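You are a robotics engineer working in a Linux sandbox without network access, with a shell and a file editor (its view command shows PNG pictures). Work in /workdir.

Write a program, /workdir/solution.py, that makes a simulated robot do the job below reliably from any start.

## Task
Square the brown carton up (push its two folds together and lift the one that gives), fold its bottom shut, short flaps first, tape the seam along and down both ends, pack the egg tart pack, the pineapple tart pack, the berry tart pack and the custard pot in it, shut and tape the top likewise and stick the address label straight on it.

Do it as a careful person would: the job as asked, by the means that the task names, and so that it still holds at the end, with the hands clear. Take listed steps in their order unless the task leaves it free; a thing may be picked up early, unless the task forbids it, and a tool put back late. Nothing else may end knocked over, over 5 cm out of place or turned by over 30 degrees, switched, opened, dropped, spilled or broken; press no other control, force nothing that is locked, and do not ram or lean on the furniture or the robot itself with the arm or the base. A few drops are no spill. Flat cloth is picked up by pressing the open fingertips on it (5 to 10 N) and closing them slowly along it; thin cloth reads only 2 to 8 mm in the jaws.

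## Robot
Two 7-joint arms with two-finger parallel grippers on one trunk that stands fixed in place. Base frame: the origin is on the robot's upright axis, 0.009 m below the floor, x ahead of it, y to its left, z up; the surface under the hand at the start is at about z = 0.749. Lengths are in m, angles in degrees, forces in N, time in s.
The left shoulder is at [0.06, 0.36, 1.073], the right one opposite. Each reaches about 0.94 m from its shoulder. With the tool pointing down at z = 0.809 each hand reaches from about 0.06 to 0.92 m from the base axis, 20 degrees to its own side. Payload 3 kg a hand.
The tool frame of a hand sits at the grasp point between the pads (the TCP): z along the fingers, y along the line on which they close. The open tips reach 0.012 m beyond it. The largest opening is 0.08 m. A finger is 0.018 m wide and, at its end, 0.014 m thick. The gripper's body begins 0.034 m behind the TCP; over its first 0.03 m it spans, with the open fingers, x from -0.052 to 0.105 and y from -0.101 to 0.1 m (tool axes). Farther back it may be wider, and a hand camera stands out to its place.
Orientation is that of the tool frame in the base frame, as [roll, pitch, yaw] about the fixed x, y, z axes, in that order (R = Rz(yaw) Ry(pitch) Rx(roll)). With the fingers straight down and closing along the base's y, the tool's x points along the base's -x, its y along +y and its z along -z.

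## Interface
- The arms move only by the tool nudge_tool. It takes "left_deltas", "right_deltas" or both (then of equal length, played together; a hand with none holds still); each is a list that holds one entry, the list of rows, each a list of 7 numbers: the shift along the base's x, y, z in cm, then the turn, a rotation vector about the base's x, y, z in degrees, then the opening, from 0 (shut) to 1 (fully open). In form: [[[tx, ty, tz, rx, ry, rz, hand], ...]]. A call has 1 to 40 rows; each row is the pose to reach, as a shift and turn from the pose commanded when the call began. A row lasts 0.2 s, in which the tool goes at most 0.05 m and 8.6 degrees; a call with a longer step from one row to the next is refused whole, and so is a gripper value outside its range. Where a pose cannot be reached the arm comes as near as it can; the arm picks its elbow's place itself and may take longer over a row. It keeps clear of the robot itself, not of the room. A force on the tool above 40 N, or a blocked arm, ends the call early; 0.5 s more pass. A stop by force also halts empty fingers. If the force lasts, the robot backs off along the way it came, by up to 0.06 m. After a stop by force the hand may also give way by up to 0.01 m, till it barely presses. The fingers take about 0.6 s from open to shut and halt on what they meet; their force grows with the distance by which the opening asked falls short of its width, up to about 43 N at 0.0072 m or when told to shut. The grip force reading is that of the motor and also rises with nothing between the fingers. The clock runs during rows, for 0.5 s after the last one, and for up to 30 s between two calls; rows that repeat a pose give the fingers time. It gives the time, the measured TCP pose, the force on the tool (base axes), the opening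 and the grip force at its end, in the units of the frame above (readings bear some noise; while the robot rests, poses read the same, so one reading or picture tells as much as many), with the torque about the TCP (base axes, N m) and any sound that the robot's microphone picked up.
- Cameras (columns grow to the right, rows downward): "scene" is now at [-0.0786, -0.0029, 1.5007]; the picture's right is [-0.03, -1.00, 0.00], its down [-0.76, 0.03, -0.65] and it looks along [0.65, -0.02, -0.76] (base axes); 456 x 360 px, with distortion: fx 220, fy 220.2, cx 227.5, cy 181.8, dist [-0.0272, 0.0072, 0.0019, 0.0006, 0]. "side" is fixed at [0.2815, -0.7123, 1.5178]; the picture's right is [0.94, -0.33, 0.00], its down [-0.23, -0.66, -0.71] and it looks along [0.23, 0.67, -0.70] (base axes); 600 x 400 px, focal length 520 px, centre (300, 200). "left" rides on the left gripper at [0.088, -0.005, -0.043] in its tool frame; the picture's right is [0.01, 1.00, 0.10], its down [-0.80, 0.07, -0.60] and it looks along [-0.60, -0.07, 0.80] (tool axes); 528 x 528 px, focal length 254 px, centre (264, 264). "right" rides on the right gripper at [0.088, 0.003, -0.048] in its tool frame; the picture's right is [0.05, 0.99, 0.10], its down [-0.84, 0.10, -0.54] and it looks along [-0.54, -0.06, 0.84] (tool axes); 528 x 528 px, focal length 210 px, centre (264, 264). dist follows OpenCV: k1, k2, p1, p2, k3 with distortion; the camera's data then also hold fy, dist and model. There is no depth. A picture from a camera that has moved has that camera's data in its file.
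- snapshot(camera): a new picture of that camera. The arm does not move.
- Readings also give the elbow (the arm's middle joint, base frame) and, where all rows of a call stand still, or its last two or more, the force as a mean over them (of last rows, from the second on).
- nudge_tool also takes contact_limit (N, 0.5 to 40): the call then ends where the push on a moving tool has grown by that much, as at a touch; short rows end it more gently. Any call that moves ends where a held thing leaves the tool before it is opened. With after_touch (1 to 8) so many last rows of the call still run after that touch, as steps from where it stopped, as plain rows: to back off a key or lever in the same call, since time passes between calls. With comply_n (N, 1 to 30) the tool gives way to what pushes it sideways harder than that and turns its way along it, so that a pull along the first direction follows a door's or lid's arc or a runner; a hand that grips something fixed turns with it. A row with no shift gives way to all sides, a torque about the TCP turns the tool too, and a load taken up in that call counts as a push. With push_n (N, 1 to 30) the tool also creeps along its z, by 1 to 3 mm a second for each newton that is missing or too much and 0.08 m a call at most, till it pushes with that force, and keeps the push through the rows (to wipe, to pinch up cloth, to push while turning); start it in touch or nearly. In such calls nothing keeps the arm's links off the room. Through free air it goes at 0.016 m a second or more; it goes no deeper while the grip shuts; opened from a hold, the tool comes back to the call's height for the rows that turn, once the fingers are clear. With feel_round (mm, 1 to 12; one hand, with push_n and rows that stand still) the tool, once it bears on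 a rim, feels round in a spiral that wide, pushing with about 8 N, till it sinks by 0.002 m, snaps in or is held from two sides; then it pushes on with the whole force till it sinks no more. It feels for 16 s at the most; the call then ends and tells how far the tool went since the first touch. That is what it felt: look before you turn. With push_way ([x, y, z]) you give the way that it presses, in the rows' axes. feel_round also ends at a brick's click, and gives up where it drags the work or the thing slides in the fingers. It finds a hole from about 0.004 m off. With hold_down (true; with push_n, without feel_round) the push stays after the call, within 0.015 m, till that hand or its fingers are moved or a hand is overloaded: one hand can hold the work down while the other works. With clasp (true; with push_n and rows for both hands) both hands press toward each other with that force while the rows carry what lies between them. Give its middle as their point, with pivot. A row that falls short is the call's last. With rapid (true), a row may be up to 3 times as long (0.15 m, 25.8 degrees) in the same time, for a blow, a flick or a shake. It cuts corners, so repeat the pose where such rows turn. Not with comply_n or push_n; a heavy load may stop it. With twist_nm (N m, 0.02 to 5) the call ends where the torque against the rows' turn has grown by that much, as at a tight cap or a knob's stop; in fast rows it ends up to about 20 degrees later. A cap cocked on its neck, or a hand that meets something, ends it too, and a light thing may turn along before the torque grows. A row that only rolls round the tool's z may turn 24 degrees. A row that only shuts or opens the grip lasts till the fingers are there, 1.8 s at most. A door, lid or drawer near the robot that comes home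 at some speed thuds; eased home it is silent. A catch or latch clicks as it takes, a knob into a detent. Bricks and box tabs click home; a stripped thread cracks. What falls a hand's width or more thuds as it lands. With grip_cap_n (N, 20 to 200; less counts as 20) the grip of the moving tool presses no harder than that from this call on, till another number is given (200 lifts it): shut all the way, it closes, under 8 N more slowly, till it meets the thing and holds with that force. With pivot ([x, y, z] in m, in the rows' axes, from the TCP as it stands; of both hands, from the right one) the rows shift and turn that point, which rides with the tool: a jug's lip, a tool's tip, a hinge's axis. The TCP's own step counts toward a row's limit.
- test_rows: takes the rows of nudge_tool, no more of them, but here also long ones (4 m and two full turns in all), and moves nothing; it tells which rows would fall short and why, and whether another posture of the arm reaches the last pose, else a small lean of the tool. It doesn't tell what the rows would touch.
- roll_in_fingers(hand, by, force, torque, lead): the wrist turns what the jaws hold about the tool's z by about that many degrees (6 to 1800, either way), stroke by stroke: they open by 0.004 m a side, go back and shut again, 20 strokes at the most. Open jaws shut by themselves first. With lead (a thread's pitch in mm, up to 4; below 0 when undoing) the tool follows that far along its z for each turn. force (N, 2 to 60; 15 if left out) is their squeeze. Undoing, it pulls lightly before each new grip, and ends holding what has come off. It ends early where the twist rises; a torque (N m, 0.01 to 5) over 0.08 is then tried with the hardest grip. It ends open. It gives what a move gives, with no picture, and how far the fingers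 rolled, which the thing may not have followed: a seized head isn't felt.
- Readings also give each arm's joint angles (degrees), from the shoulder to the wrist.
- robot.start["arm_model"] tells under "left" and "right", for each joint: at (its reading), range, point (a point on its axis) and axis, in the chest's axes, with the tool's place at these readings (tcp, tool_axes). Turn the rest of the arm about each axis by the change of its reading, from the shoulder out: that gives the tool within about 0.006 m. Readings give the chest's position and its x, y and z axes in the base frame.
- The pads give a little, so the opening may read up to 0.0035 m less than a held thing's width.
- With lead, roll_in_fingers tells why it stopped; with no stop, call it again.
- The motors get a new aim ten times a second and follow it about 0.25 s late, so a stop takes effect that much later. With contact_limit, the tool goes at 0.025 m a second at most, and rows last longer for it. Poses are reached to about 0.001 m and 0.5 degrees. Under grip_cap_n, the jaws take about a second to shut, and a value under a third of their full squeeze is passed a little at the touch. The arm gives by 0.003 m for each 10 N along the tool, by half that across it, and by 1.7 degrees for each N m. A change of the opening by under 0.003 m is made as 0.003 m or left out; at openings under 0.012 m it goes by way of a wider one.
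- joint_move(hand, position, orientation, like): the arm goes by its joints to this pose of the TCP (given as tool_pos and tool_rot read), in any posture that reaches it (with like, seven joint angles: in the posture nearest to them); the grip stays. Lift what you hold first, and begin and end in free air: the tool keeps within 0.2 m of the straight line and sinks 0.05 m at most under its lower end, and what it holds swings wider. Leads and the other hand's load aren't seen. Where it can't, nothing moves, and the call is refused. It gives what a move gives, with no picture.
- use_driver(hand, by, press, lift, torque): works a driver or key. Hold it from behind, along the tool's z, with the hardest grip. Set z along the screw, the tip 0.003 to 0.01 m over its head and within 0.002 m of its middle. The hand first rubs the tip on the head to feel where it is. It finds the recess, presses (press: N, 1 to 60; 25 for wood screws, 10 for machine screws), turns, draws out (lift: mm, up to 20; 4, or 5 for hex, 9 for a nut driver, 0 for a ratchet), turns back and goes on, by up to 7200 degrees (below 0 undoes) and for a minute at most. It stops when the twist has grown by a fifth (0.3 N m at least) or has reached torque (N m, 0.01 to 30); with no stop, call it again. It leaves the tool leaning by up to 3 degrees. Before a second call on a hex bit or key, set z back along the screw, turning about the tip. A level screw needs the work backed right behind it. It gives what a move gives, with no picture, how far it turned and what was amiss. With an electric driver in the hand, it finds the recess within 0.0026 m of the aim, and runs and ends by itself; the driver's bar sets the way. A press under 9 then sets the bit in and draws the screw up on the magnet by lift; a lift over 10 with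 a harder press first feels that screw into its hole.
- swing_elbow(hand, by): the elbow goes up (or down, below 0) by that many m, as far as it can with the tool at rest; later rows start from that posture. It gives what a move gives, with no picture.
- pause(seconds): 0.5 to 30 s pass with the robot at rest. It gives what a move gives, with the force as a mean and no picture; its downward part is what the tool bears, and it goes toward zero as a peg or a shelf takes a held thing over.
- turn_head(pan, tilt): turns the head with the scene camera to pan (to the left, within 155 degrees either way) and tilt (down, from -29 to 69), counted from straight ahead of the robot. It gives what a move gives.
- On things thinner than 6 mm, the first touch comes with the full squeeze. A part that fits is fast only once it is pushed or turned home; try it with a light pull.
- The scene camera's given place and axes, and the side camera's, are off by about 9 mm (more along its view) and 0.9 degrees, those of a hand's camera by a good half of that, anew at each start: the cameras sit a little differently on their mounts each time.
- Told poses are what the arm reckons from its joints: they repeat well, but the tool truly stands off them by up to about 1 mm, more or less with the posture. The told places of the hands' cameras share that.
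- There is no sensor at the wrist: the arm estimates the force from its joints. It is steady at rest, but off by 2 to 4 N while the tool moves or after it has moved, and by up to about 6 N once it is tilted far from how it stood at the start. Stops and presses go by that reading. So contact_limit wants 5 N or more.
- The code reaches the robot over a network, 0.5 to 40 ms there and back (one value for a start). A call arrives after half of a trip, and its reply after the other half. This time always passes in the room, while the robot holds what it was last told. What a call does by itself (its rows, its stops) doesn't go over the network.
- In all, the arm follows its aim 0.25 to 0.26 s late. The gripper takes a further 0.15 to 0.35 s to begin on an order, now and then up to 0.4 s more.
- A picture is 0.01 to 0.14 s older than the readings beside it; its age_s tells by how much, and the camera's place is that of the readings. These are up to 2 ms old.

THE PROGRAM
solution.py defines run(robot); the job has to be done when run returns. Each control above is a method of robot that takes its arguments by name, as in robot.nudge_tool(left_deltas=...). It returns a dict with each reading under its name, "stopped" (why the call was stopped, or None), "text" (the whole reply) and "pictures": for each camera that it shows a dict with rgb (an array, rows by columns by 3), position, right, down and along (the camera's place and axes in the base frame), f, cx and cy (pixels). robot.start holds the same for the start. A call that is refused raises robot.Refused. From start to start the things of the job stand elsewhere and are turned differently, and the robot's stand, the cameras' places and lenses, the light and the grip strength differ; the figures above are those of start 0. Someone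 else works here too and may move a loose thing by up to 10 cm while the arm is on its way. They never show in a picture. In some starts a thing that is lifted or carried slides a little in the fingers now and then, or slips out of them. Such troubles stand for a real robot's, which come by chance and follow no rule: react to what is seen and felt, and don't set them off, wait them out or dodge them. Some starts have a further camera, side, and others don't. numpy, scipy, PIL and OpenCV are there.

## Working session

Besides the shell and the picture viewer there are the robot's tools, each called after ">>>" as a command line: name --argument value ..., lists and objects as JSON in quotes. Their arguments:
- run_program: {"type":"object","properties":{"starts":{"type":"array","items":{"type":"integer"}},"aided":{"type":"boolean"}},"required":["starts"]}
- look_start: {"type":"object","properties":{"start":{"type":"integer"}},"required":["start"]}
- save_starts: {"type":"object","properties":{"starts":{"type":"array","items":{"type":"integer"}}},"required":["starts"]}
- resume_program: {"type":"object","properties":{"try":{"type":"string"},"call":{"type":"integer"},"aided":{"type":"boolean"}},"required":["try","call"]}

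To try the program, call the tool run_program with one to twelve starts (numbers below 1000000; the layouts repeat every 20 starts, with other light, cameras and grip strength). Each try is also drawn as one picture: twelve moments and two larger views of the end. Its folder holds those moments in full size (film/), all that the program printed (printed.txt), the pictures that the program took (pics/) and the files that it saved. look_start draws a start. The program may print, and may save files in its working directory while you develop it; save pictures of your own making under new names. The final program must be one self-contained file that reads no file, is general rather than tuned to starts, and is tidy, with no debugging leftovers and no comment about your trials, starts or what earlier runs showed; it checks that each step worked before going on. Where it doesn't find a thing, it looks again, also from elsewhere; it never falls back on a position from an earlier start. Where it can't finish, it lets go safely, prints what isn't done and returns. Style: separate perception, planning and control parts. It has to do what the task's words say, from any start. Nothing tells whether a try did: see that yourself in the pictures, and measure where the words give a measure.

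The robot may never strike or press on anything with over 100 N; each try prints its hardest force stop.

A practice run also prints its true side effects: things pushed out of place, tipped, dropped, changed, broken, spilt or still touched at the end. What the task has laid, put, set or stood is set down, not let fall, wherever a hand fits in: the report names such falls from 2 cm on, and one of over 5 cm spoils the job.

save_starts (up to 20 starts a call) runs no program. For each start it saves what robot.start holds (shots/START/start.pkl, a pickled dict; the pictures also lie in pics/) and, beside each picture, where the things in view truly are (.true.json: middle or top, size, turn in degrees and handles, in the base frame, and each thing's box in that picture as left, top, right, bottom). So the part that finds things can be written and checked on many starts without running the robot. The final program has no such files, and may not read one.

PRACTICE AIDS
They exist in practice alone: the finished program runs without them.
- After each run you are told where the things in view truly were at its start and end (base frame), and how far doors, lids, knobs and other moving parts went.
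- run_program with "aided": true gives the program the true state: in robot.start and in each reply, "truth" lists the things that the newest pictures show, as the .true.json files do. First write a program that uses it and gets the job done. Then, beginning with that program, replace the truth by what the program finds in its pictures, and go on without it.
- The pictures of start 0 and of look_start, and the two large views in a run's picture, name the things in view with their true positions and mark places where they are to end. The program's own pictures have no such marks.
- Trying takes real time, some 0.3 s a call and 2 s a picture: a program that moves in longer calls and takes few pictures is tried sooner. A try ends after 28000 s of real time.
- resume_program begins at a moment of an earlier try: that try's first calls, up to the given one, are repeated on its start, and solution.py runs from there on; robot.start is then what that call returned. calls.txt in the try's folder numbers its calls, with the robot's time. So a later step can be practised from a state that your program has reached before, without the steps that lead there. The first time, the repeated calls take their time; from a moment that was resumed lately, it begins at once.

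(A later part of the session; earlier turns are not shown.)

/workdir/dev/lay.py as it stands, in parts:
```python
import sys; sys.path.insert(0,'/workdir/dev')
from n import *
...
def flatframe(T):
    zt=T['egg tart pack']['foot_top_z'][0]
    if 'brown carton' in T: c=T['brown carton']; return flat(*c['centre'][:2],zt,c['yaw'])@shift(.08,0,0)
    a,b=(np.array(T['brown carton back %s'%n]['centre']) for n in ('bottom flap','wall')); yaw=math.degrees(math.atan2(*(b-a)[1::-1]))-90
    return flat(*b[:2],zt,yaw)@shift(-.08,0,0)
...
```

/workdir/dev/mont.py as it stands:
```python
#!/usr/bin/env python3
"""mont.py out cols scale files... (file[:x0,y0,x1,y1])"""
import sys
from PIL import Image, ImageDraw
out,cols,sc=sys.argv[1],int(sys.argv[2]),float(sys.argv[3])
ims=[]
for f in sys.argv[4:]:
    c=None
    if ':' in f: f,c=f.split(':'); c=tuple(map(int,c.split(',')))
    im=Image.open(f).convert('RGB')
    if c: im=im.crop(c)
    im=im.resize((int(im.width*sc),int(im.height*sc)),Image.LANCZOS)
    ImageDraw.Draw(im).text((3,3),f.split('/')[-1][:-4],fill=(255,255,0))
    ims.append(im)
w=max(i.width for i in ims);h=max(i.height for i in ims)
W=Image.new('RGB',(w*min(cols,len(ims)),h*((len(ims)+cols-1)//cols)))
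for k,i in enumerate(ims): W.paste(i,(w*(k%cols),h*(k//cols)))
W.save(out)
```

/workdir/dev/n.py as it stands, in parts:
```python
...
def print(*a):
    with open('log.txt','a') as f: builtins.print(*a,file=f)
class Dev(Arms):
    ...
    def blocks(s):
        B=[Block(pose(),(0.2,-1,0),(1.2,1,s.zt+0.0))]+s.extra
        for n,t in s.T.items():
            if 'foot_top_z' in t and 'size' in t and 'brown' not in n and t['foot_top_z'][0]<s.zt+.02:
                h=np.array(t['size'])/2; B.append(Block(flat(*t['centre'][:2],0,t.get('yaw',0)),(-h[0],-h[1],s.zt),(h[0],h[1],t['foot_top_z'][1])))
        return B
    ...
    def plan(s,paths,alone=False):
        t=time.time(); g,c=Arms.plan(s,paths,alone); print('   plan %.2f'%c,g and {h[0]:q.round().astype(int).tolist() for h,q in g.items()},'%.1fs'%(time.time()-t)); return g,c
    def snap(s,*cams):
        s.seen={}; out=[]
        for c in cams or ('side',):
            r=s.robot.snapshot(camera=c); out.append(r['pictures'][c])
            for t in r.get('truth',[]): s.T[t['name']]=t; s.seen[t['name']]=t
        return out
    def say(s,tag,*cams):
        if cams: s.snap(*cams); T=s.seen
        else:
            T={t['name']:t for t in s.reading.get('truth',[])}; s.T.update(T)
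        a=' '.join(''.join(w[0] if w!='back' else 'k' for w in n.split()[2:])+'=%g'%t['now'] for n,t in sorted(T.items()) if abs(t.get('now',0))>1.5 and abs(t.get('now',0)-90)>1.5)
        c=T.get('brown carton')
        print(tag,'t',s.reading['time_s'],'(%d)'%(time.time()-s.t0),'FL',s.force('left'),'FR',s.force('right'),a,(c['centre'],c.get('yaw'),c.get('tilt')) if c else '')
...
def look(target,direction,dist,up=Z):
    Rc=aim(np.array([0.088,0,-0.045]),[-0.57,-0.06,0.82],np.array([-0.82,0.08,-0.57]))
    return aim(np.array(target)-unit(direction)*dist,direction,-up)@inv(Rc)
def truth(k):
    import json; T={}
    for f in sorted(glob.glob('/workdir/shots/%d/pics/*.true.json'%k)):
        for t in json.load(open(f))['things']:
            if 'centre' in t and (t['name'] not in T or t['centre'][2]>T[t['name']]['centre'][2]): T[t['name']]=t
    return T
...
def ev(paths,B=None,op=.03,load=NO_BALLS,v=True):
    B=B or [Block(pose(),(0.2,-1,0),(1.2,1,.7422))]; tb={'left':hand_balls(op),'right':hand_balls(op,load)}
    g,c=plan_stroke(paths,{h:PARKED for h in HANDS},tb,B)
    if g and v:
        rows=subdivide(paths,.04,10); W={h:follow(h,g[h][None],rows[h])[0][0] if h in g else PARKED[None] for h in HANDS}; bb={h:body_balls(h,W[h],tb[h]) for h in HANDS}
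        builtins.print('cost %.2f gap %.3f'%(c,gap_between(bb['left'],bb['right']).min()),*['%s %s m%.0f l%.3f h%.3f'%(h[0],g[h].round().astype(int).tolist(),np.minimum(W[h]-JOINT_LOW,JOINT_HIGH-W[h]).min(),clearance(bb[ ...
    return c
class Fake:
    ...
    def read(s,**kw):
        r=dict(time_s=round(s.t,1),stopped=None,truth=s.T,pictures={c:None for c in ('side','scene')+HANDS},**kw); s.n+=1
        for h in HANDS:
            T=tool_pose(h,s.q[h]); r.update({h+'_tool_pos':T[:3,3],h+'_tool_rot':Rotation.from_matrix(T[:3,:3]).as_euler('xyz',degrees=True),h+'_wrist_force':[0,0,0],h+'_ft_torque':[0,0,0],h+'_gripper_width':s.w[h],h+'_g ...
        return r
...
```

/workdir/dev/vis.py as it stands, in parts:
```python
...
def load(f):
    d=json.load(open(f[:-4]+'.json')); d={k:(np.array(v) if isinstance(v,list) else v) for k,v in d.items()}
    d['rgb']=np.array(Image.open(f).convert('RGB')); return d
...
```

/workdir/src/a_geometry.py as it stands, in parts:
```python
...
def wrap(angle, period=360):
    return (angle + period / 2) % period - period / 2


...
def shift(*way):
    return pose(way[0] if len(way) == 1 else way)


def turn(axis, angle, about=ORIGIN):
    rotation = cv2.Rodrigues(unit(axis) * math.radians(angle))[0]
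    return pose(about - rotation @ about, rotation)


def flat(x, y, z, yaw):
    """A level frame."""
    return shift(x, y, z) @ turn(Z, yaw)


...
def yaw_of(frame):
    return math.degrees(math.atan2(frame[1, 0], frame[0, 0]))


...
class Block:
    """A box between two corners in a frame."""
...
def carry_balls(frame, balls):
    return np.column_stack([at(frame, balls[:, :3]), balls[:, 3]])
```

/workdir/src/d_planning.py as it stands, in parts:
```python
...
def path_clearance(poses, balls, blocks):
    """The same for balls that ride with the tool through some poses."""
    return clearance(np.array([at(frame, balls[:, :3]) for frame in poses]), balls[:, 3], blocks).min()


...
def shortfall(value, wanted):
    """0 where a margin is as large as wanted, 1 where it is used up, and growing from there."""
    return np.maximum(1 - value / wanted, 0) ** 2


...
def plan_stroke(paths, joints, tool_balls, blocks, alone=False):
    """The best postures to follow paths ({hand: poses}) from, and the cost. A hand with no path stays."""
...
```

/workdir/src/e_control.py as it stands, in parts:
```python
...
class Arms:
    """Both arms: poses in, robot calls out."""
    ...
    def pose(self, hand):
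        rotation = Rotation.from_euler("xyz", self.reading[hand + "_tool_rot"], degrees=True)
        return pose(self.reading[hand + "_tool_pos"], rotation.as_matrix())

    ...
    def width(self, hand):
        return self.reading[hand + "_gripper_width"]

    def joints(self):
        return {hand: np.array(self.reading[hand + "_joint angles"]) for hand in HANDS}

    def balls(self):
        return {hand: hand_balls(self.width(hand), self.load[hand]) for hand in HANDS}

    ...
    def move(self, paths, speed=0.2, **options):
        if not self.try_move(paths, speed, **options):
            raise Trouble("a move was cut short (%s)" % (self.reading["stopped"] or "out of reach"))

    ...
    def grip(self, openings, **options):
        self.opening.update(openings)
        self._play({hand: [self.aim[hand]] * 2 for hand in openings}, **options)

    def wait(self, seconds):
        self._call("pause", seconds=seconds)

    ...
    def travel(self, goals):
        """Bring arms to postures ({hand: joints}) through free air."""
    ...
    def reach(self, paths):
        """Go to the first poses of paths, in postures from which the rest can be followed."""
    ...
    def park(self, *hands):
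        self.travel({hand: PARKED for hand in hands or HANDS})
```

```bash
cd /workdir && cat >> dev/n.py <<'E'
tip=lambda p,z,x: aim(np.array(p,float),z,x)@shift(0,0,-TIP)
E
cat > solution.py <<'E'
import sys; sys.path.insert(0,'/workdir/dev')
from n import *
def run(robot):
    try: go(Dev(robot))
    except Trouble as e: print('!!',e)
def go(b):
    C=flat(.5095,-.0735,b.zt,-59.8); b.snap('side','scene'); h='left'
    b.extra=[Block(C,(-.124,-.09,0),(.124,.09,.184)),Block(C,(-.124,-.145,.1),(.124,.145,.157))]
    def I(s,z,tilt,sg,lean=10): return C@shift(s,-.003*sg,z)@turn(Y,-tilt)@tip(ORIGIN,-Z*cos(lean)+sg*Y*sin(lean),sg*Y)
    def rep(tag,n,*c):
        b.say(tag,*c); t=b.seen.get(n) if c else None
        if t: print('     ',b.width(h),at(inv(C),t['centre']),wrap(t.get('yaw',0)-yaw_of(C),180),t.get('tilt'))
    items=[('egg tart pack',(.281,.254,102),.035,.059,-1,.0085),('custard pot',(.586,.25,30),.056,.056,1,.0085),('pineapple tart pack',(.394,.292,51),.035,.059,0,.004),('berry tart pack',(.653,.063,-141),.035,.059,0,.039)]
    for n,(x,y,yaw),ht,wd,end,floor in items:
        b.T.pop(n,0); F=flat(x,y,b.zt,yaw); opts=[]; z=floor+ht-.016+.002; s=.029*end; tilt=12*end if end else 4*(floor<.02)
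        for sg,lean,off in itertools.product((1,-1),(10,0,-5),(0,.01)):
            G=F@tip((off*sg,0,ht-.016),-Z*cos(lean)+sg*X*sin(lean),sg*X); P=[shift(0,0,.04*k)@G for k in range(6)]
            cl=path_clearance(P,PALM_BALLS,b.blocks()[1:])
            if cl>0: opts.append((Arms.plan(b,{h:[P[-1],G]})[1]+shortfall(cl,.02)+.01*(10-lean)+5*off,G,lean))
        c,G,lean=min(opts,key=lambda o:o[0]); z+=.057*sin(10-lean); print(n,c,lean)
        sg=min((1,-1),key=lambda sg:b.plan({h:[I(s,.24,tilt,sg),I(s,z,tilt,sg)]})[1])
        b.grip({h:.08}); b.reach({h:[shift(0,0,.2)@G,G]}); b.move({h:[shift(0,0,.04)@G]}); b.move({h:G},.08); b.grip({h:0},grip_cap_n=20); print(b.width(h),b.reading['left_grip_force'])
        b.move({h:shift(0,0,.22)@G}); b.reach({h:[I(s,.24,tilt,sg),I(s,z,tilt,sg)]}); rep('over',n,h)
        b.move({h:I(s,z+.02,tilt,sg)},.1); b.say('near'); b.move({h:I(s,z,tilt,sg)},.03); b.say('down'); b.grip({h:wd+.01}); rep('open',n,h)
        b.move({h:I(s*.7,z+.03,tilt,sg)},.08)
        if end:
            b.grip({h:0}); zp=max(.022,ht-.022); b.move({h:[I(-.018*end,z+.03,-6*end,sg),I(-.018*end,zp,-6*end,sg)]},.08); rep('pre',n,h)
            b.move({h:I(.008*end,zp-.002,8*end,sg)},.03,turning=15); rep('p1',n,h)
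            for o in (.025,.05,.074): b.opening[h]=o; b.move({h:I(.008*end,zp-.002-o/2*sin(8),8*end,sg)},settle=1)
            rep('p2',n,h); b.opening[h]=.05
        b.move({h:[I(0,.1,0,sg),I(0,.24,0,sg)]}); rep('out',n,h)
    b.park(); b.snap('side','scene')
E
dev/dry
```

```text
   plan 4.44 {l: [50, 18, -3, 105, -12, 67, -98]} 0.0s
   plan 4.43 {l: [41, 22, 0, 98, 6, 75, 70]} 0.0s
   plan 3.44 {l: [97, -94, -63, 166, -63, 110, 7]} 0.0s
   plan 3.44 {l: [97, -94, -63, 166, -63, 110, 7]} 0.0s
!! the work is out of the arms reach
```

```bash
cd /workdir && cat > /tmp/t.py <<'E'
import sys; sys.path.insert(0,'/workdir/dev')
from n import *
import builtins; print=builtins.print
zt=.7422;F=flat(.281,.254,zt,102)
for sg,lean in itertools.product((1,-1),(20,10,0,-10)):
    G=F@tip((0,0,.02),-Z*cos(lean)+sg*X*sin(lean),sg*X)
    for up in (.05,.2): print(sg,lean,up,end=' '); c=ev({'left':[shift(0,0,up)@G,G]},op=.08); c==math.inf and print()
for k in range(20):
    T=truth(k); print(k,*[(round(t['centre'][0],2),round(t['centre'][1],2),round(t.get('yaw',0))) for n,t in T.items() if 'pack' in n or 'pot' in n])
E
python3 /tmp/t.py
```

```text
1 20 0.05 cost 1.24 gap 0.476 l [-74, 56, 89, 167, -78, 76, 10] m7 l0.117 h0.058
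1 20 0.2 cost 1.26 gap 0.439 l [104, -83, -63, 162, -59, 111, 10] m8 l0.117 h0.058
1 10 0.05 cost 0.97 gap 0.430 l [23, 15, 16, 149, 156, -26, -197] m7 l0.124 h0.066
1 10 0.2 cost 3.44 gap 0.480 l [97, -94, -63, 166, -63, 110, 7] m2 l0.124 h0.066
1 0 0.05 cost 0.64 gap 0.447 l [66, 13, -49, 154, -150, -20, 91] m13 l0.126 h0.067
1 0 0.2 cost 6.16 gap 0.306 l [-17, -73, 50, 174, 49, 77, -90] m-4 l0.126 h0.067
1 -10 0.05 cost 0.35 gap 0.535 l [-12, 7, 17, 159, -145, -13, 73] m15 l0.124 h0.052
1 -10 0.2 
-1 20 0.05 cost 0.53 gap 0.592 l [-66, 18, 56, 164, -139, -8, -131] m10 l0.117 h0.058
-1 20 0.2 
-1 10 0.05 cost 0.36 gap 0.535 l [-12, 7, 17, 159, -145, -13, -107] m15 l0.124 h0.066
-1 10 0.2 
-1 0 0.05 cost 0.61 gap 0.468 l [-13, 13, 48, 154, 151, -19, -17] m13 l0.126 h0.067
-1 0 0.2 cost 6.20 gap 0.306 l [-17, -73, 50, 174, 49, 77, 90] m-4 l0.126 h0.067
-1 -10 0.05 cost 0.92 gap 0.430 l [23, 15, 16, 149, 156, -26, -17] m7 l0.124 h0.052
-1 -10 0.2 cost 3.48 gap 0.479 l [96, -92, -62, 166, -62, 108, -174] m2 l0.124 h0.052
0 (0.35, 0.19, -105) (0.65, 0.09, -126) (0.51, 0.26, -88) (0.6, 0.26, -129)
1 (0.35, 0.14, -85) (0.55, 0.2, -95) (0.47, 0.2, -107) (0.66, 0.17, -89)
2 (0.46, 0.23, -73) (0.63, 0.21, -71) (0.36, 0.21, 90) (0.67, 0.09, 62)
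3 (0.59, 0.18, -102) (0.51, 0.21, -107) (0.41, 0.1, -74) (0.68, 0.15, 175)
4 (0.28, 0.25, 102) (0.39, 0.29, 51) (0.65, 0.06, -141) (0.59, 0.25, -138)
5 (0.43, 0.34, 92) (0.33, 0.37, 104) (0.52, 0.35, -72) (0.64, 0.3, 56)
6 (0.38, 0.1, 178) (0.53, 0.14, 78) (0.62, 0.1, -91) (0.66, -0.1, -11)
7 (0.75, 0.05, 93) (0.45, 0.1, -102) (0.57, 0.14, 97) (0.81, -0.15, -75)
8 (0.62, 0.23, -75) (0.51, 0.26, -104) (0.41, 0.26, -75) (0.75, 0.17, -38)
9 (0.63, 0.06, -83) (0.37, 0.17, 77) (0.5, 0.2, -161) (0.62, -0.05, 154)
10 (0.67, 0.26, 154) (0.43, 0.2, -87) (0.53, 0.19, -81) (0.72, 0.11, -118)
11 (0.45, 0.25, 69) (0.7, 0.27, -73) (0.55, 0.29, -76) (0.79, 0.02, 150)
12 (0.42, 0.11, -77) (0.56, 0.13, 142) (0.69, -0.12, -32) (0.69, 0.04, -27)
13 (0.68, 0.18, 88) (0.5, 0.17, -86) (0.6, 0.14, 96) (0.83, 0.12, -62)
14 (0.57, 0.28, 68) (0.7, 0.25, -139) (0.45, 0.23, 99) (0.78, 0.23, 102)
15 (0.77, 0.05, -70) (0.64, 0.28, -128) (0.49, 0.25, -172) (0.74, 0.33, 122)
16 (0.32, 0.18, 76) (0.44, 0.17, -5) (0.69, -0.01, 99) (0.55, 0.13, 94)
17 (0.32, 0.22, -81) (0.5, 0.2, 85) (0.42, 0.2, 80) (0.66, 0.04, -151)
18 (0.53, 0.26, 99) (0.44, 0.27, -87) (0.34, 0.18, 90) (0.61, 0.27, -94)
19 (0.53, 0.15, -87) (0.64, 0.13, -111) (0.74, 0.16, -91) (0.87, -0.08, 55)
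```

```bash
cd /workdir && python3 - <<'E'
s=open('solution.py').read()
s=s.replace("b.extra=[Block(C,(-.124,-.09,0),(.124,.09,.184)),Block(C,(-.124,-.145,.1),(.124,.145,.157))]","b.extra=[Block(C,(-.124,-.084,0),(.124,.084,.104))]+[k for a in (0,180) for k in (Block(C@turn(Z,a),(.119,-.08,.1),(.124,.08,.18)),Block(C@turn(Z,a)@shift(0,.0815,.104)@turn(X,-50),(-.122,-.002,0),(.122,.002,.08)))]")
s=s.replace("for sg,lean,off in itertools.product((1,-1),(10,0,-5),(0,.01)):","for h,sg,lean,off in itertools.product(HANDS,(1,-1),(10,0,-5),(0,.01)):")
s=s.replace("P=[shift(0,0,.04*k)@G for k in range(6)]","P=[shift(0,0,.03*k)@G for k in range(4)]").replace("Arms.plan(b,{h:[P[-1],G]})","Arms.plan(b,{h:[P[-1],G]},True)").replace("5*off,G,lean))","5*off,G,lean,h))").replace("c,G,lean=min","c,G,lean,h=min").replace("print(n,c,lean)","print('!',n,c,lean,h); b.park(OTHER[h])")
s=s.replace("shift(0,0,.2)@G,G]","shift(0,0,.09)@G,G]").replace("b.move({h:shift(0,0,.22)@G}); ","b.move({h:shift(0,0,.09)@G}); b.load[h]=carry_balls(inv(G),Block(F,(-.057,-.03,0),(.057,.03,ht)).balls()); ").replace("b.grip({h:wd+.01});","b.grip({h:wd+.01}); b.load[h]=NO_BALLS;")
open('solution.py','w').write(s)
E
dev/dry
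```

```text
! egg tart pack 0.1270116720231775 10 right
   plan 1.39 {r: [4, -2, 29, 136, 20, 37, -191]} 0.0s
   plan 0.31 {r: [43, 9, -12, 118, 15, 64, -8]} 0.0s
   plan 0.13 {r: [72, 37, 0, 95, -6, 57, -27]} 0.0s
   plan 0.30 {r: [43, 9, -12, 118, 15, 64, -8]} 0.0s
! custard pot 0.06921063575796453 10 left
   plan 0.51 {l: [100, 28, -58, 113, 26, 40, -119]} 0.0s
   plan 0.14 {l: [66, 21, -27, 107, 30, 50, 52]} 0.0s
   plan 0.07 {l: [9, 18, 1, 124, 8, 47, 34]} 0.0s
   plan 0.09 {l: [66, 21, -27, 107, 30, 50, 52]} 0.0s
! pineapple tart pack 0.12023101731440883 10 right
   plan 0.66 {r: [-55, 43, 95, 131, -60, 59, -137]} 0.0s
   plan 0.33 {r: [23, 9, 11, 117, -6, 64, 7]} 0.0s
   plan 0.12 {r: [62, 55, 1, 63, 1, 72, 11]} 0.0s
   plan 0.33 {r: [47, 9, -14, 117, -1, 64, 4]} 0.0s
! berry tart pack 0.6920991939369464 -5 left
   plan 0.10 {l: [43, 16, 4, 109, -14, 53, -95]} 0.0s
   plan 0.10 {l: [36, 19, 5, 104, 9, 60, 67]} 0.0s
   plan 0.34 {l: [25, 36, 0, 97, 6, 49, -120]} 0.0s
   plan 0.09 {l: [36, 19, 5, 104, 9, 60, 67]} 0.0s
```

>>> resume_program --try "052_start4" --call 254 --aided true

```text
start 4: the program ran to its end; ended at 507 s after 94 calls; force stops 0; side effects: none; picture: runs/053_start4/film.png
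truly, at the start (base frame, m): brown carton middle [0.45, 0.073, 0.744], turned -92.0 degrees; egg tart pack middle [0.281, 0.254, 0.759], turned 102.0 degrees; brown carton inside top [0.405, 0.074, 0.825], turned -92.0 degrees; pineapple tart pack middle [0.394, 0.292, 0.759], turned 51.0 degrees; berry tart pack middle [0.653, 0.063, 0.759], turned -141.0 degrees; custard pot middle [0.586, 0.25, 0.77], turned -138.0 degrees; address label middle [0.822, -0.248, 0.817], turned -107.0 degrees; brown carton back wall middle [0.445, -0.087, 0.753], turned to 178.0 degrees (shut 90.0, open 0.0); brown carton back top flap middle [0.536, -0.09, 0.753], turned to 0.0 degrees (shut 90.0, open 0.0); brown carton right wall middle [0.443, -0.127, 0.746], turned to 2.0 degrees (shut 90.0, open 0.0); brown carton back bottom flap middle [0.353, -0.084, 0.753], turned to 0.0 degrees (shut 90.0, open 0.0); brown carton right bottom flap middle [0.356, -0.124, 0.746], turned to -0.0 degrees (shut 90.0, open 0.0); brown carton front top flap middle [0.541, 0.07, 0.744], turned to 0.0 degrees (shut 90.0, open 0.0); brown carton left top flap middle [0.539, 0.11, 0.75], turned to 0.0 degrees (shut 90.0, open 0.0); brown carton left wall middle [0.451, 0.113, 0.75], turned to 2.0 degrees (shut 90.0, open 0.0); folded white t-shirt middle [0.446, 0.533, 0.791], turned -87.0 degrees
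truly, at the end (base frame, m): brown carton middle [0.575, -0.033, 0.794], turned -61.0 degrees; egg tart pack middle [0.466, 0.0, 0.767], turned 33.0 degrees; pineapple tart pack middle [0.512, -0.072, 0.763], turned 30.0 degrees; berry tart pack middle [0.518, -0.069, 0.798], turned 31.0 degrees; custard pot middle [0.555, -0.15, 0.777], turned -138.0 degrees; address label middle [0.822, -0.248, 0.817], turned -107.0 degrees; brown carton right top flap middle [0.563, -0.18, 0.882], turned to -1.5 degrees (shut 90.0, open 0.0); folded white t-shirt middle [0.446, 0.533, 0.791], turned -87.0 degrees; brown carton back top flap middle [0.405, -0.128, 0.871], turned to -50.3 degrees (shut 90.0, open 0.0)
truly, parts that move: brown carton back wall turns from 90 (shut) to 0 (open) degrees: 178 at the start, 90.4 to 178 on the way, 90.4 at the end; brown carton back top flap turns from 90 (shut) to 0 (open) degrees: 0 at the start, -87.4 to 1 on the way, -50.3 at the end; brown carton right wall turns from 90 (shut) to 0 (open) degrees: 2 at the start, 2 to 89.6 on the way, 89.6 at the end; brown carton back bottom flap turns from 90 (shut) to 0 (open) degrees: 0 at the start, 0 to 90.3 on the way, 90.2 at the end; brown carton right bottom flap turns from 90 (shut) to 0 (open) degrees: -0 at the start, -0 to 90 on the way, 89.9 at the end; brown carton front top flap turns from 90 (shut) to 0 (open) degrees: 0 at the start, -86 to 0.3 on the way, -49.4 at the end; brown carton left top flap turns from 90 (shut) to 0 (open) degrees: 0 at the start, 0 to 0 on the way, 0 at the end; brown carton left wall turns from 90 (shut) to 0 (open) degrees: 2 at the start, 2 to 89.6 on the way, 89.6 at the end
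```

```bash
cd /workdir && dev/show | grep -v plan | sed 's/ktf=-50.[0-9]//; s/ftf=-4[0-9.]*//' | cut -c1-130; ls runs/053_start4/pics | grep png | tr '\n' ' '
```

```text
! egg tart pack 0.1269216720231775 10 right
0.0549 0.1
over t 400.5 (17) FL [-0.1 1.6 2.8] FR [ 1.5 -0.8 -0.9]   ([0.58, -0.032, 0.794], -60.0, 90)
 0.0549 [-0.0301 0.003 0.2378] 89.80000000000001 12
near t 403.1 (21) FL [-0.1 1. 1.9] FR [ 2.2 -2.2 1.2]   ([0.58, -0.032, 0.794], -60.0, 90)
down t 404.4 (23) FL [ 0.8 -0.4 1.6] FR [ 1.2 -2. 0.5]  ([0.58, -0.032, 0.794], -60.0, 90)
open t 405.8 (25) FL [ 0.8 -0.4 1.4] FR [ 1.2 -1.9 1.1]  ([0.58, -0.032, 0.794], -60.0, 90)
 0.0689 [-0.0309 0.0035 0.0238] -89.19999999999999 5
pre t 410.2 (29) FL [0. 0.2 0.9] FR [ 2.3 -1.1 2.8]  ([0.579, -0.034, 0.794], -60.0, 90)
 0.0 [-0.0306 0.0022 0.0238] 89.80000000000001 5
p1 t 411.8 (32) FL [0.4 0.7 0.1] FR [ 1.4 -2.6 1.3]   ([0.574, -0.027, 0.794], -60.0, 90)
 0.0 [-0.0516 0.0017 0.0248] -89.19999999999999 5
p2 t 415.6 (38) FL [0.3 0.8 0. ] FR [ 0.9 -1.4 2.9]   ([0.574, -0.03, 0.794], -61.0, 90)
 0.0737 [-0.0876 -0.0005 0.0248] -86.19999999999999 0
out t 418.4 (40) FL [ 1. -0.8 1. ] FR [ 2.4 -2.8 1. ]   ([0.574, -0.031, 0.794], -61.0, 90)
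 0.0497 [-0.0876 -0.0005 0.0248] -86.19999999999999 0
! custard pot 0.06927063575796454 10 left
0.051 19.6
over t 433.4 (56) FL [-1. -0.8 2.1] FR [ 1.4 -1.8 -0.5]   ([0.574, -0.031, 0.794], -61.0, 90)
 0.0508 [0.0318 0.004 0.2278] -79.2 12
near t 436.6 (61) FL [1.7 0.1 1.4] FR [ 1.1 -2.3 0.2]   ([0.574, -0.032, 0.794], -61.0, 90)
down t 437.9 (63) FL [1.6 0.7 1. ] FR [ 1.2 -2.3 0.4]   ([0.575, -0.032, 0.794], -61.0, 90)
open t 439.2 (65) FL [2.1 0.2 1.5] FR [ 1.3 -2.3 0.2]   ([0.575, -0.032, 0.794], -61.0, 90)
 0.0658 [0.0336 0.003 0.0348] -79.2 9
pre t 443.5 (69) FL [0.4 1.7 5.6] FR [ 2.2 -2.3 0.6]  ([0.575, -0.033, 0.794], -61.0, 90)
 0.0 [0.0336 0.003 0.0348] -79.2 9
p1 t 445.0 (72) FL [0. 1.8 1.2] FR [ 2.5 -2.2 0.5]  ([0.575, -0.033, 0.794], -61.0, 90)
 0.0 [0.0506 0.0024 0.0348] -79.2 0
p2 t 448.4 (76) FL [-2.2 -1.3 3.6] FR [ 2.3 -2. 0.6]  ([0.575, -0.033, 0.794], -61.0, 90)
 0.0738 [0.089 0.0008 0.0348] -78.2 0
out t 450.1 (78) FL [-0.5 1.2 0.8] FR [ 2.2 -2.9 0.1]   ([0.575, -0.033, 0.794], -61.0, 90)
 0.0499 [0.089 0.0008 0.0348] -78.2 0
! pineapple tart pack 0.12020101731440883 10 right
0.0553 0.1
over t 467.3 (97) FL [-1.2 1.7 2.6] FR [ 1.3 -2.5 -1.5]   ([0.575, -0.033, 0.794], -61.0, 90)
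 0.0553 [-0. 0.0029 0.2378] 89.80000000000001 4
near t 469.9 (101) FL [-1.4 1.3 2.3] FR [ 1.9 -2.3 1.4]   ([0.575, -0.033, 0.794], -61.0, 90)
down t 471.2 (103) FL [-0.7 0.9 2.4] FR [ 0.4 -2.9 2.7]   ([0.575, -0.033, 0.794], -61.0, 90)
open t 472.8 (106) FL [-0.7 0.8 2.5] FR [ 0.9 -2.1 1.5]   ([0.575, -0.033, 0.794], -61.0, 90)
 0.0692 [-0. 0.0029 0.0208] 89.80000000000001 0
out t 475.5 (109) FL [-1.3 -0.3 1. ] FR [ 0.1 -1.2 0.2]   ([0.575, -0.033, 0.794], -61.0, 90)
 0.0692 [-0. 0.0029 0.0208] 89.80000000000001 0
! berry tart pack 0.6922491939369464 -5 left
0.0543 18.2
over t 496.6 (134) FL [-0.7 -0.4 0.5] FR [ 1.9 -2.2 -1.5]   ([0.575, -0.033, 0.794], -61.0, 90)
 0.0543 [0.0005 0.0118 0.2358] 89.80000000000001 15
near t 498.8 (138) FL [0.7 1.8 3.1] FR [ 1.3 -1.5 -1.3]   ([0.575, -0.033, 0.794], -61.0, 90)
down t 500.1 (140) FL [-1.9 0.8 1.6] FR [ 1.4 -1.6 -1.4]   ([0.575, -0.033, 0.794], -61.0, 90)
open t 501.3 (142) FL [-2.1 0.6 2.6] FR [ 1.3 -1.5 -1.4]   ([0.575, -0.033, 0.794], -61.0, 90)
 0.0694 [0.0004 0.0096 0.0558] -89.19999999999999 0
out t 503.8 (144) FL [-0.2 1.4 2.9] FR [ 1.2 -1.9 -1.1]   ([0.575, -0.033, 0.794], -61.0, 90)
 0.0694 [0.0004 0.0096 0.0558] -89.19999999999999 0
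348 506.5 s snapshot
308_scene.png 309_side.png 310_scene.png 320_right.png 324_right.png 329_right.png 331_right.png 335_right.png 337_right.png 348_left.png 352_left.png 356_left.png 358_left.png 362_left.png 364_left.png 376_right.png 380_right.png 383_right.png 396_left.png 400_left.png 404_left.png 406_side.png 407_scene.png 
```

```bash
cd /workdir && P=runs/053_start4/pics; python3 dev/mont.py v/m.png 3 0.8 $P/320_right.png $P/348_left.png $P/364_left.png $P/404_left.png $P/406_side.png $P/407_scene.png
```

```text
(no output)
```

View /workdir/v/m.png

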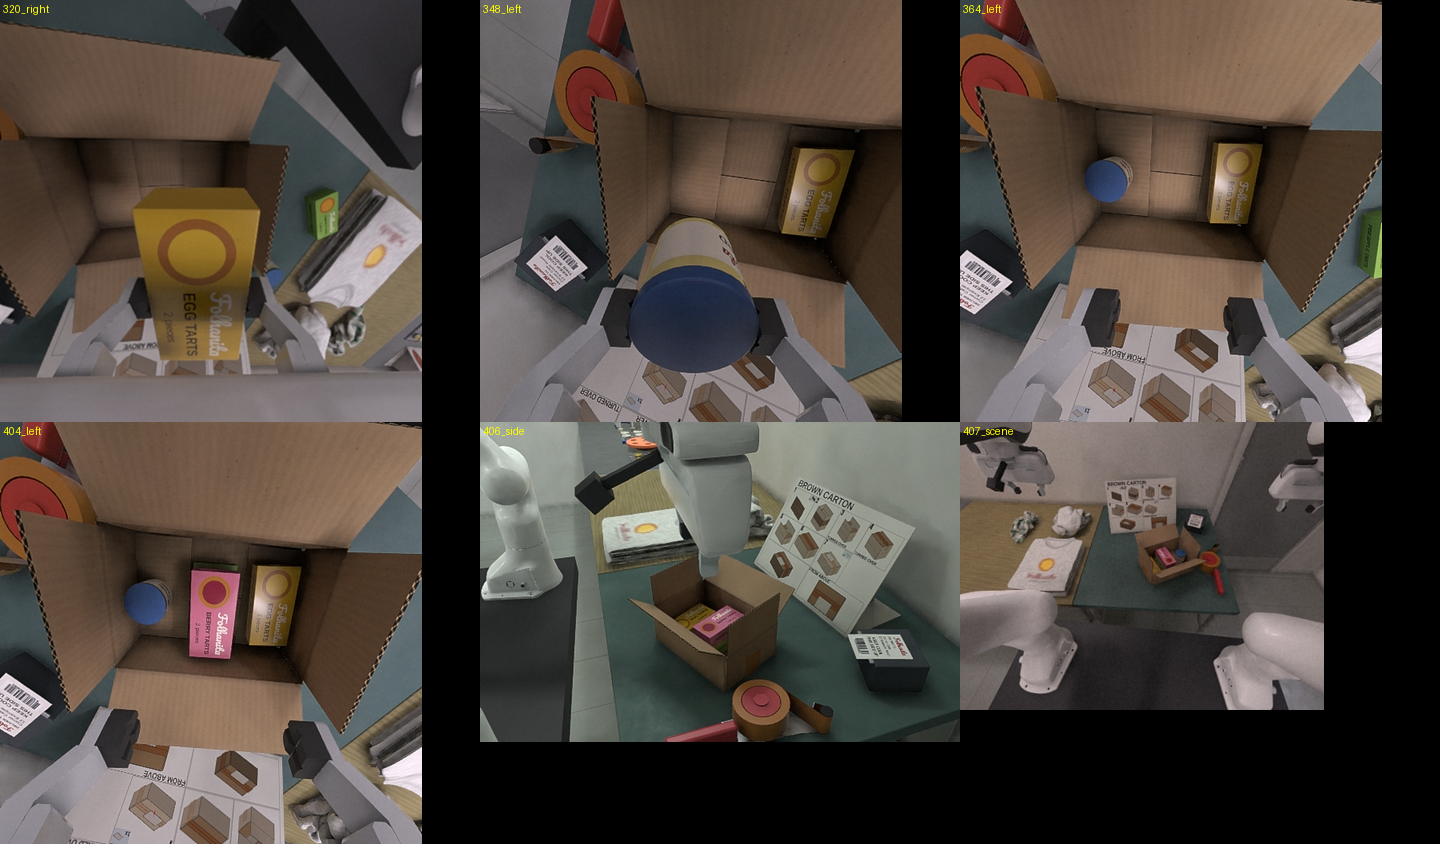

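```bash
cd /workdir
cat > solution.py <<'E'
import sys; sys.path.insert(0,'/workdir/dev')
from n import *
def run(robot):
    try: go(Dev(robot))
    except Trouble as e: print('!!',e)
S=dict(left=-1,right=1)
def go(b):
    C=flat(.5037,-.0725,b.zt,-61); b.snap('side'); TOP=C@shift(0,0,.106)
    b.T={n:t for n,t in b.T.items() if 'pack' not in n and 'pot' not in n}
    b.extra=[Block(C,(-.124,-.084,0),(.124,.084,.184)),Block(C,(-.124,-.145,.1),(.124,.145,.157))]
    SP=lambda s,d,h,cam: TOP@shift(s*d,0,h)@turn(Y,8*s)@shift(.04*s,0,0)@tip(ORIGIN,-Z,cam*Y)
    end=lambda t:(.1217-.036*sin(t)+.002*cos(t),-.006+.036*cos(t)+.002*sin(t))
    way=lambda t:[(.175,.12),(.155,.1),(.155,.055),(.138,.055),(.118,.05),(.104,.035),(.098,.01),end(95),end(t)]
    T=dict(left=124,right=112); b.grip({h:.08 for h in HANDS})
    P=min(({h:[SP(s,*p,c) for p in way(T[h])] for (h,s),c in zip(S.items(),cs)} for cs in itertools.product((1,-1),repeat=2)),key=lambda P:plan_stroke(P,b.joints(),b.balls(),b.blocks()[3:]+b.blocks()[:1])[1])
    keep=b.extra; b.extra=[]; goals,c=b.plan(P); b.extra=keep; b.travel(goals)
    b.move({h:p[1:3] for h,p in P.items()},.1); b.move({h:p[3:] for h,p in P.items()},.05); b.say('in','side'); b.wait(7); b.say('held')
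    b.move({h:[p[6],p[3],p[0]] for h,p in P.items()},.08); b.say('free','side')
    b.extra=[Block(C,(-.124,-.084,0),(.124,.084,.14)),Block(C,(-.124,-.145,.1),(.124,.145,.157))]
    def LP(s,t):
        r=np.interp(t,[0,45,90],[.066,.055,.035]); l=np.interp(t,[-65,0,60],[35,20,25])
        return TOP@tip((0,-s*(.0815-r*sin(t)+.002*cos(t)),r*cos(t)+.001*sin(t)),-Z*cos(l)+s*Y*sin(l),-s*Y)@shift(.009,0,0)
    arc=lambda s:[LP(s,-65)@shift(0,0,-.07)]+[LP(s,t) for t in (-65,-45,-25,-5,10,25,40,60,75,85,92)]
    A=lambda h: TOP@tip((.002,.045,h),-Z,Y)
    b.grip({'right':.06}); b.reach({'left':[A(.09),A(-.004)],'right':arc(1)[:8]})
    b.move({'left':A(-.004)},.06); b.say('catch','side')
    b.move({'right':arc(1)[1:8]},.06); b.say('40','side')
    b.move({'left':A(.09)}); b.opening['left']=.06; b.move({'left':[shift(0,0,.03)@arc(-1)[0],arc(-1)[0]]}); b.move({'left':arc(-1)[1:8]},.06); b.say('40 40','side')
    b.move({h:arc(s)[8:] for h,s in S.items()},.05); b.say('shut','side'); b.wait(8); b.say('held')
    b.move({h:[LP(s,50),shift(0,0,.05)@LP(s,10)] for h,s in S.items()},.08); b.extra=[Block(C,(-.124,-.084,0),(.124,.084,.17))]; b.park(); b.say('free','side')
    GH=shift(-.048,-.018,.001)@turn(Y,-28)@aim(ORIGIN,-Z,X); H=flat(.501,-.313,.771,2)@GH
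    def R(s,h,e,pry=0):
        P=aim(np.array([s,0,h]),-Y,X*cos(e)-Z*sin(e))@shift(-.141,.05,0)@GH; return TOP@turn(Y,pry,P[:3,3])@P
    L=lambda s,h,lat=0,l=0: TOP@tip((s,lat,h),-Z*cos(l)+X*sin(l),-X)
    b.grip({'right':.06,'left':.04}); b.reach({'right':[shift(0,0,.12)@H,H]}); b.move({'right':H},.06); b.grip({'right':0},grip_cap_n=20); b.move({'right':shift(0,0,.15)@H},.1)
    b.T.pop('red tape gun'); b.load['right']=carry_balls(inv(GH),Block(pose(),(-.153,-.062,-.028),(.153,.062,.028)).balls())
    ac=lambda s0,A,E,P:[(s0+.0175*cos(a),-.006+.0175*sin(a),e,p) for a,e,p in zip(A,E,P)]
    far=[(.165,.11,80),(.16,-.048,80),(.145,-.048,80),(.1365,-.048,80,4),(.1365,-.006,80,7)]+ac(.118,(15,30,45,60,75,90),[80]*6,(7,6.5,5.5,4,2,0))+[(.07,.011,85)]
    top=[(0,.011,70),(-.06,.011,50),(-.1,.011,38,1)]; near=ac(-.118,(90,105,120,135,150,165,180),[36]*7,(1.5,1.5,1,0,-1,-2,-3))+[(-.134,-.05,36,-3)]
    b.reach({'left':[L(-.1,.09,0,22),L(-.1,0,0,22),L(-.1,-.004)]}); b.move({'left':[L(-.1,.004,0,22),L(-.1,.001),L(-.1,-.005)]},.05); b.say('gable','side')
    goals,c=b.plan({'right':[R(*p) for p in far+top+near+[(-.136,-.05,60)]]},True); b.travel(goals)
    b.move({'right':[R(*p) for p in far[1:3]]},.1)
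    for part in (far[3:4],far[4:5],far[5:]): b.move({'right':[R(*p) for p in part]},.03); b.say(part[-1])
    b.move({'left':[L(-.1,.06),L(-.1,.2,.2)]}); b.move({'right':[R(*p) for p in top]},.05); b.say('top','side')
    b.move({'left':[L(.03,.1,.1),L(.03,.015,.05)]}); b.move({'left':L(.03,-.005,.05)},.04)
    for part in (near[:-1],near[-1:]): b.move({'right':[R(*p) for p in part]},.03); b.say(part[-1])
    for e in (46,52,56,60):
        b.sounds=[]; b.move({'right':R(-.136,-.05,e)},.05); b.say(e)
        if 'snap' in b.sounds: break
    b.move({'right':[R(-.17,-.04,50),R(-.19,.1,50)]},.1); b.move({'left':L(.03,.12,.05)}); b.extra=[Block(C,(-.124,-.084,0),(.124,.084,.106))]; b.park(); b.say('end','side','scene')
    b.reach({'left':[look(at(TOP,-.1,0,-.02),TOP[:3,0]-.7*Z,.25)]}); b.snap('left')
E
dev/dry
```

```text
   plan 0.09 {l: [32, -17, 3, 155, 8, 35, 58], r: [4, 10, 4, 121, 9, 53, -26]} 0.0s
   plan 1.89 {l: [-21, 67, 84, 101, -68, 80, -74], r: [15, -23, 41, 165, 133, -2, -104]} 0.0s
!! the work is out of the arms reach
```

```bash
cd /workdir && cat > /tmp/t.py <<'E'
import sys; sys.path.insert(0,'/workdir/dev')
from n import *
import builtins; print=builtins.print
zt=.7422
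for side,l0,ul in itertools.product((1,-1),(30,12),(0,20)):
  out=[]
  for P in ((.5,-.07,-61),(.53,-.04,-65),(.6,0,-65),(.55,-.08,-75)):
    TOP=flat(*P[:2],zt+.106,P[2])
    def LP(s,t,hs):
        r=np.interp(t,[0,45,90],[.066,.055,.035]); l=np.interp(t,[-65,0,60],[l0,min(l0,20),25])
        return TOP@tip((0,-s*(.0815-r*sin(t)+.002*cos(t)),r*cos(t)+.001*sin(t)),-Z*cos(l)+s*Y*sin(l)-hs*X*sin(ul),-s*Y)@shift(.009,0,0)
    arc=lambda s,hs:[LP(s,-65,hs)@shift(0,0,-.07)]+[LP(s,t,hs) for t in (-65,-45,-25,-5,10,25,40,60,75,85,92)]
    A=lambda h,s: TOP@tip((.002,.045*s,h),-Z,s*Y)
    out.append('%.2f %.2f %.2f'%(ev({'left':[A(.09,side),A(0,side)],'right':arc(side,1)[:8]},op=.06,v=False),ev({'right':[A(.09,-side),A(0,-side)],'left':arc(-side,-1)[:8]},op=.06,v=False),ev({'left':arc(-side,-1),'right':arc(side,1)},op=.06,v=False)))
  print(side,l0,ul,' | '.join(out))
E
python3 /tmp/t.py
```

```text
1 30 0 1.80 0.56 3.52 | 0.56 0.87 0.85 | 0.62 inf inf | 0.66 inf inf
1 30 20 0.98 0.24 1.01 | 0.51 0.26 0.48 | 0.54 0.29 0.29 | 0.66 0.72 0.83
1 12 0 0.37 0.32 0.25 | 0.43 0.32 0.20 | 0.77 0.65 0.28 | 0.68 1.38 1.01
1 12 20 0.37 0.27 0.29 | 0.33 0.27 0.22 | 0.62 0.28 0.19 | 0.55 0.31 0.27
-1 30 0 inf 1.54 inf | inf 1.03 inf | inf 0.56 inf | inf 0.60 inf
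-1 30 20 inf 2.56 inf | inf 3.40 inf | inf 1.64 inf | inf 1.74 inf
-1 12 0 0.42 0.41 0.50 | 0.55 0.39 0.90 | inf 0.49 inf | 0.39 0.33 0.32
-1 12 20 0.30 0.85 1.16 | 0.30 0.41 0.38 | inf 0.44 inf | 0.29 0.31 0.21
```

```bash
cd /workdir && python3 - <<'E'
s=open('solution.py').read()
a=s.index("    def LP(s,t):"); z=s.index("    b.move({h:arc(s)[8:]")
s=s[:a]+'''    def LP(s,t):
        r=np.interp(t,[-10,0,45,90],[.08,.08,.055,.035]); l=np.interp(t,[0,60],[12,25]); n=s*Y*cos(max(t,0))-Z*sin(max(t,0))
        F=tip((0,-s*(.0815-r*sin(t)),r*cos(t)-.002-np.interp(t,[0,45],[.015,0])),-Z*cos(l)+s*Y*sin(l)-s*X*sin(20),-s*Y)
        return TOP@shift(-n*(.002+abs(n@F[:3,:2])@(.009,.014)))@F
    arc=lambda s:[LP(s,-62)@shift(0,0,-.07)]+[LP(s,t) for t in (-62,-45,-25,-5,10,25,40,60,75,85,92)]
    A=lambda h: TOP@tip((.002,-.045,h),-Z,-Y)
    b.grip({'left':0}); b.reach({'right':[A(.09),A(-.004)],'left':arc(-1)[:8]})
    b.move({'right':A(-.004)},.06); b.say('catch','side')
    for k in (1,3,5): b.move({'left':arc(-1)[k:k+2+(k==5)]},.06); b.say(k)
    b.move({'right':A(.09)}); b.opening['right']=0; b.move({'right':[shift(0,0,.03)@arc(1)[0],arc(1)[0]]}); b.say('one','side'); b.move({'right':arc(1)[1:8]},.06); b.say('40 40','side')
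'''+s[z:]
open('solution.py','w').write(s)
E
dev/dry
```

```text
    b.T.pop('red tape gun'); b.load['right']=carry_balls(inv(GH),Block(pose(),(-.153,-.062,-.028),(.153,.062,.028)).balls())
    ~~~~~~~^^^^^^^^^^^^^^^^
KeyError: 'red tape gun'
   plan 0.09 {l: [32, -17, 3, 155, 8, 35, 58], r: [4, 10, 4, 121, 9, 53, -26]} 0.0s
   plan 0.27 {l: [-21, 38, 52, 106, -12, 41, -122], r: [27, -1, 6, 139, 0, 42, 4]} 0.0s
   plan 0.25 {r: [74, -49, -89, 161, -108, 38, -107]} 0.0s
```

```bash
cd /workdir && sed -i "s/b.T.pop('red tape gun')/b.T.pop('red tape gun',0)/" solution.py && dev/dry | tail -4
```

```text
   plan 0.25 {r: [74, -49, -89, 161, -108, 38, -107]} 0.0s
   plan 0.24 {l: [-47, 10, 85, 146, -5, 13, -20]} 0.0s
   plan 0.45 {r: [-88, 69, 108, 142, -114, 37, 49]} 0.2s
   plan 0.21 {l: [-86, 69, 68, 162, 96, 28, -20]} 0.0s
```

>>> resume_program --try "053_start4" --call 348 --aided true

```text
start 4: the program ran to its end; ended at 590 s after 41 calls; force stops 1, the hardest at 50 N; side effects: order carton back top is still touched; tape gun is still touched; picture: runs/054_start4/film.png
truly, at the start (base frame, m): brown carton middle [0.45, 0.073, 0.744], turned -92.0 degrees; egg tart pack middle [0.281, 0.254, 0.759], turned 102.0 degrees; brown carton inside top [0.405, 0.074, 0.825], turned -92.0 degrees; pineapple tart pack middle [0.394, 0.292, 0.759], turned 51.0 degrees; berry tart pack middle [0.653, 0.063, 0.759], turned -141.0 degrees; custard pot middle [0.586, 0.25, 0.77], turned -138.0 degrees; address label middle [0.822, -0.248, 0.817], turned -107.0 degrees; brown carton back wall middle [0.445, -0.087, 0.753], turned to 178.0 degrees (shut 90.0, open 0.0); brown carton back top flap middle [0.536, -0.09, 0.753], turned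 to 0.0 degrees (shut 90.0, open 0.0); brown carton right wall middle [0.443, -0.127, 0.746], turned to 2.0 degrees (shut 90.0, open 0.0); brown carton back bottom flap middle [0.353, -0.084, 0.753], turned to 0.0 degrees (shut 90.0, open 0.0); brown carton right bottom flap middle [0.356, -0.124, 0.746], turned to -0.0 degrees (shut 90.0, open 0.0); brown carton front top flap middle [0.541, 0.07, 0.744], turned to 0.0 degrees (shut 90.0, open 0.0); brown carton left top flap middle [0.539, 0.11, 0.75], turned to 0.0 degrees (shut 90.0, open 0.0); brown carton left wall middle [0.451, 0.113, 0.75], turned to 2.0 degrees (shut 90.0, open 0.0); folded white t-shirt middle [0.446, 0.533, 0.791], turned -87.0 degrees
truly, at the end (base frame, m): brown carton middle [0.58, -0.031, 0.794], turned -63.0 degrees; egg tart pack middle [0.471, 0.005, 0.767], turned 31.0 degrees; pineapple tart pack middle [0.515, -0.069, 0.763], turned 29.0 degrees; berry tart pack middle [0.521, -0.065, 0.798], turned 29.0 degrees; custard pot middle [0.555, -0.148, 0.777], turned -141.0 degrees; address label middle [0.822, -0.248, 0.817], turned -107.0 degrees; brown carton left top flap middle [0.471, 0.005, 0.843], turned to 87.4 degrees (shut 90.0, open 0.0); red tape gun middle [0.502, -0.314, 0.92], turned 2.0 degrees; brown carton back top flap middle [0.461, -0.092, 0.872], turned to 48.0 degrees (shut 90.0, open 0.0); brown carton left wall middle [0.453, 0.041, 0.794], turned to 89.6 degrees (shut 90.0, open 0.0); brown carton front top flap middle [0.552, -0.045, 0.871], turned to 50.2 degrees (shut 90.0, open 0.0); brown carton back wall middle [0.434, -0.105, 0.794], turned to 90.4 degrees (shut 90.0, open 0.0); brown carton right top flap middle [0.543, -0.141, 0.843], turned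 to 87.3 degrees (shut 90.0, open 0.0); brown carton front bottom flap middle [0.544, -0.049, 0.744], turned to 90.1 degrees (shut 90.0, open 0.0); brown carton right wall middle [0.562, -0.177, 0.794], turned to 89.6 degrees (shut 90.0, open 0.0); brown carton right bottom flap middle [0.543, -0.141, 0.747], turned to 89.8 degrees (shut 90.0, open 0.0)
truly, parts that move: brown carton back wall turns from 90 (shut) to 0 (open) degrees: 178 at the start, 90.4 to 178 on the way, 90.4 at the end; brown carton back top flap turns from 90 (shut) to 0 (open) degrees: 0 at the start, -50.5 to 78.6 on the way, 48 at the end; brown carton right wall turns from 90 (shut) to 0 (open) degrees: 2 at the start, 2 to 89.6 on the way, 89.6 at the end; brown carton back bottom flap turns from 90 (shut) to 0 (open) degrees: 0 at the start, 0 to 90.2 on the way, 90.1 at the end; brown carton right bottom flap turns from 90 (shut) to 0 (open) degrees: -0 at the start, -0 to 90 on the way, 89.8 at the end; brown carton front top flap turns from 90 (shut) to 0 (open) degrees: 0 at the start, -49.7 to 78.4 on the way, 50.2 at the end; brown carton left top flap turns from 90 (shut) to 0 (open) degrees: 0 at the start, 0 to 117.4 on the way, 87.4 at the end; brown carton left wall turns from 90 (shut) to 0 (open) degrees: 2 at the start, 2 to 89.6 on the way, 89.6 at the end
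```

```bash
cd /workdir && dev/show | grep -v plan | cut -c1-150; ls runs/054_start4/pics | grep png | tr '\n' ' '
```

```text
in t 518.0 (14) FL [0.5 0.3 8.5] FR [ 2.1 -2.7 6.1] ltf=116.3 rtf=105.2 ([0.575, -0.033, 0.794], -61.0, 90)
held t 525.5 (26) FL [-0.8 -0.3 7.7] FR [ 3. -2.5 5.2] ltf=117.4 rtf=105.7 ([0.575, -0.033, 0.794], -61.0, 90)
free t 528.5 (31) FL [0.3 0.1 2.1] FR [ 2.7 -2.4 0.3] ktf=-50.3 ftf=-49.4 ltf=69.6 rtf=62.2 ([0.575, -0.033, 0.794], -61.0, 90)
catch t 539.5 (42) FL [ 0.1 -1.2 1.8] FR [ 1.7 -1.4 2.7] ktf=-50.3 ftf=-49.4 ([0.575, -0.033, 0.794], -61.0, 90)
1 t 541.7 (47) FL [ 1.1 -0.2 2. ] FR [ 1.6 -1.2 1.8] ktf=-50.3 ftf=-46.9 ([0.575, -0.033, 0.794], -61.0, 90)
3 t 543.4 (51) FL [1.7 2.2 2.9] FR [ 0.8 -1.2 1.7] ktf=-50.3 ftf=-6.3 ([0.574, -0.033, 0.794], -61.0, 90)
5 t 545.2 (55) FL [2. 1.9 4.8] FR [ 0.2 -1.4 2.5] ktf=-50.3 ftf=38.3 ([0.574, -0.033, 0.794], -61.0, 90)
one t 548.0 (61) FL [-2.2 -1.4 6.7] FR [ 1.2 -0.2 -0.2] ktf=-50.3 ftf=37.9 ltf=86.4 rtf=85.5 ([0.572, -0.033, 0.794], -61.0, 90)
40 40 t 552.6 (71) FL [-0.8 -1.9 6. ] FR [-2.3 -2.7 1.5] ktf=40.7 ftf=37.3 ltf=86.3 rtf=86.7 ([0.573, -0.033, 0.794], -61.0, 90)
shut t 554.5 (76) FL [-5.4 -5.5 15. ] FR [ 6.9 3.9 11.6] ktf=78.1 ftf=76.8 ([0.573, -0.033, 0.794], -61.0, 90)
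held t 563.1 (91) FL [-6.4 -3. 13.9] FR [ 6.9 3. 11.1] ktf=78.6 ftf=78.4 ([0.573, -0.033, 0.794], -61.0, 90)
free t 570.3 (100) FL [-1.1 0.3 3.6] FR [ 0.8 -2.1 -0.7] ([0.573, -0.032, 0.794], -61.0, 90)
 ! {'stopped': 'stopped in row 7 (left hand): the force on the tool passed its limit at 50 N (the readings are from after the stop); the commanded pos
!! a move was cut short (stopped in row 7 (left hand): the force on the tool passed its limit at 50 N (the readings are from after the stop); the comm
389 590.2 s nudge_tool
409_scene.png 410_side.png 416_side.png 419_side.png 426_side.png 432_side.png 434_side.png 436_side.png 442_side.png 
```

```bash
cd /workdir && P=runs/054_start4/pics; ls runs/054_start4/film | tail -4; python3 dev/mont.py v/m.png 3 2 $P/434_side.png:170,110,420,330 $P/436_side.png:170,110,420,330 $P/442_side.png:170,110,420,330; grep -h -A3 "top flap" $P/436_side.true.json | tr -d ' \n' | cut -c1-600
```

```text
08_534s.png
09_534s.png
10_563s.png
11_590s.pnggrep: runs/054_start4/pics/436_side.true.json: No such file or directory
```

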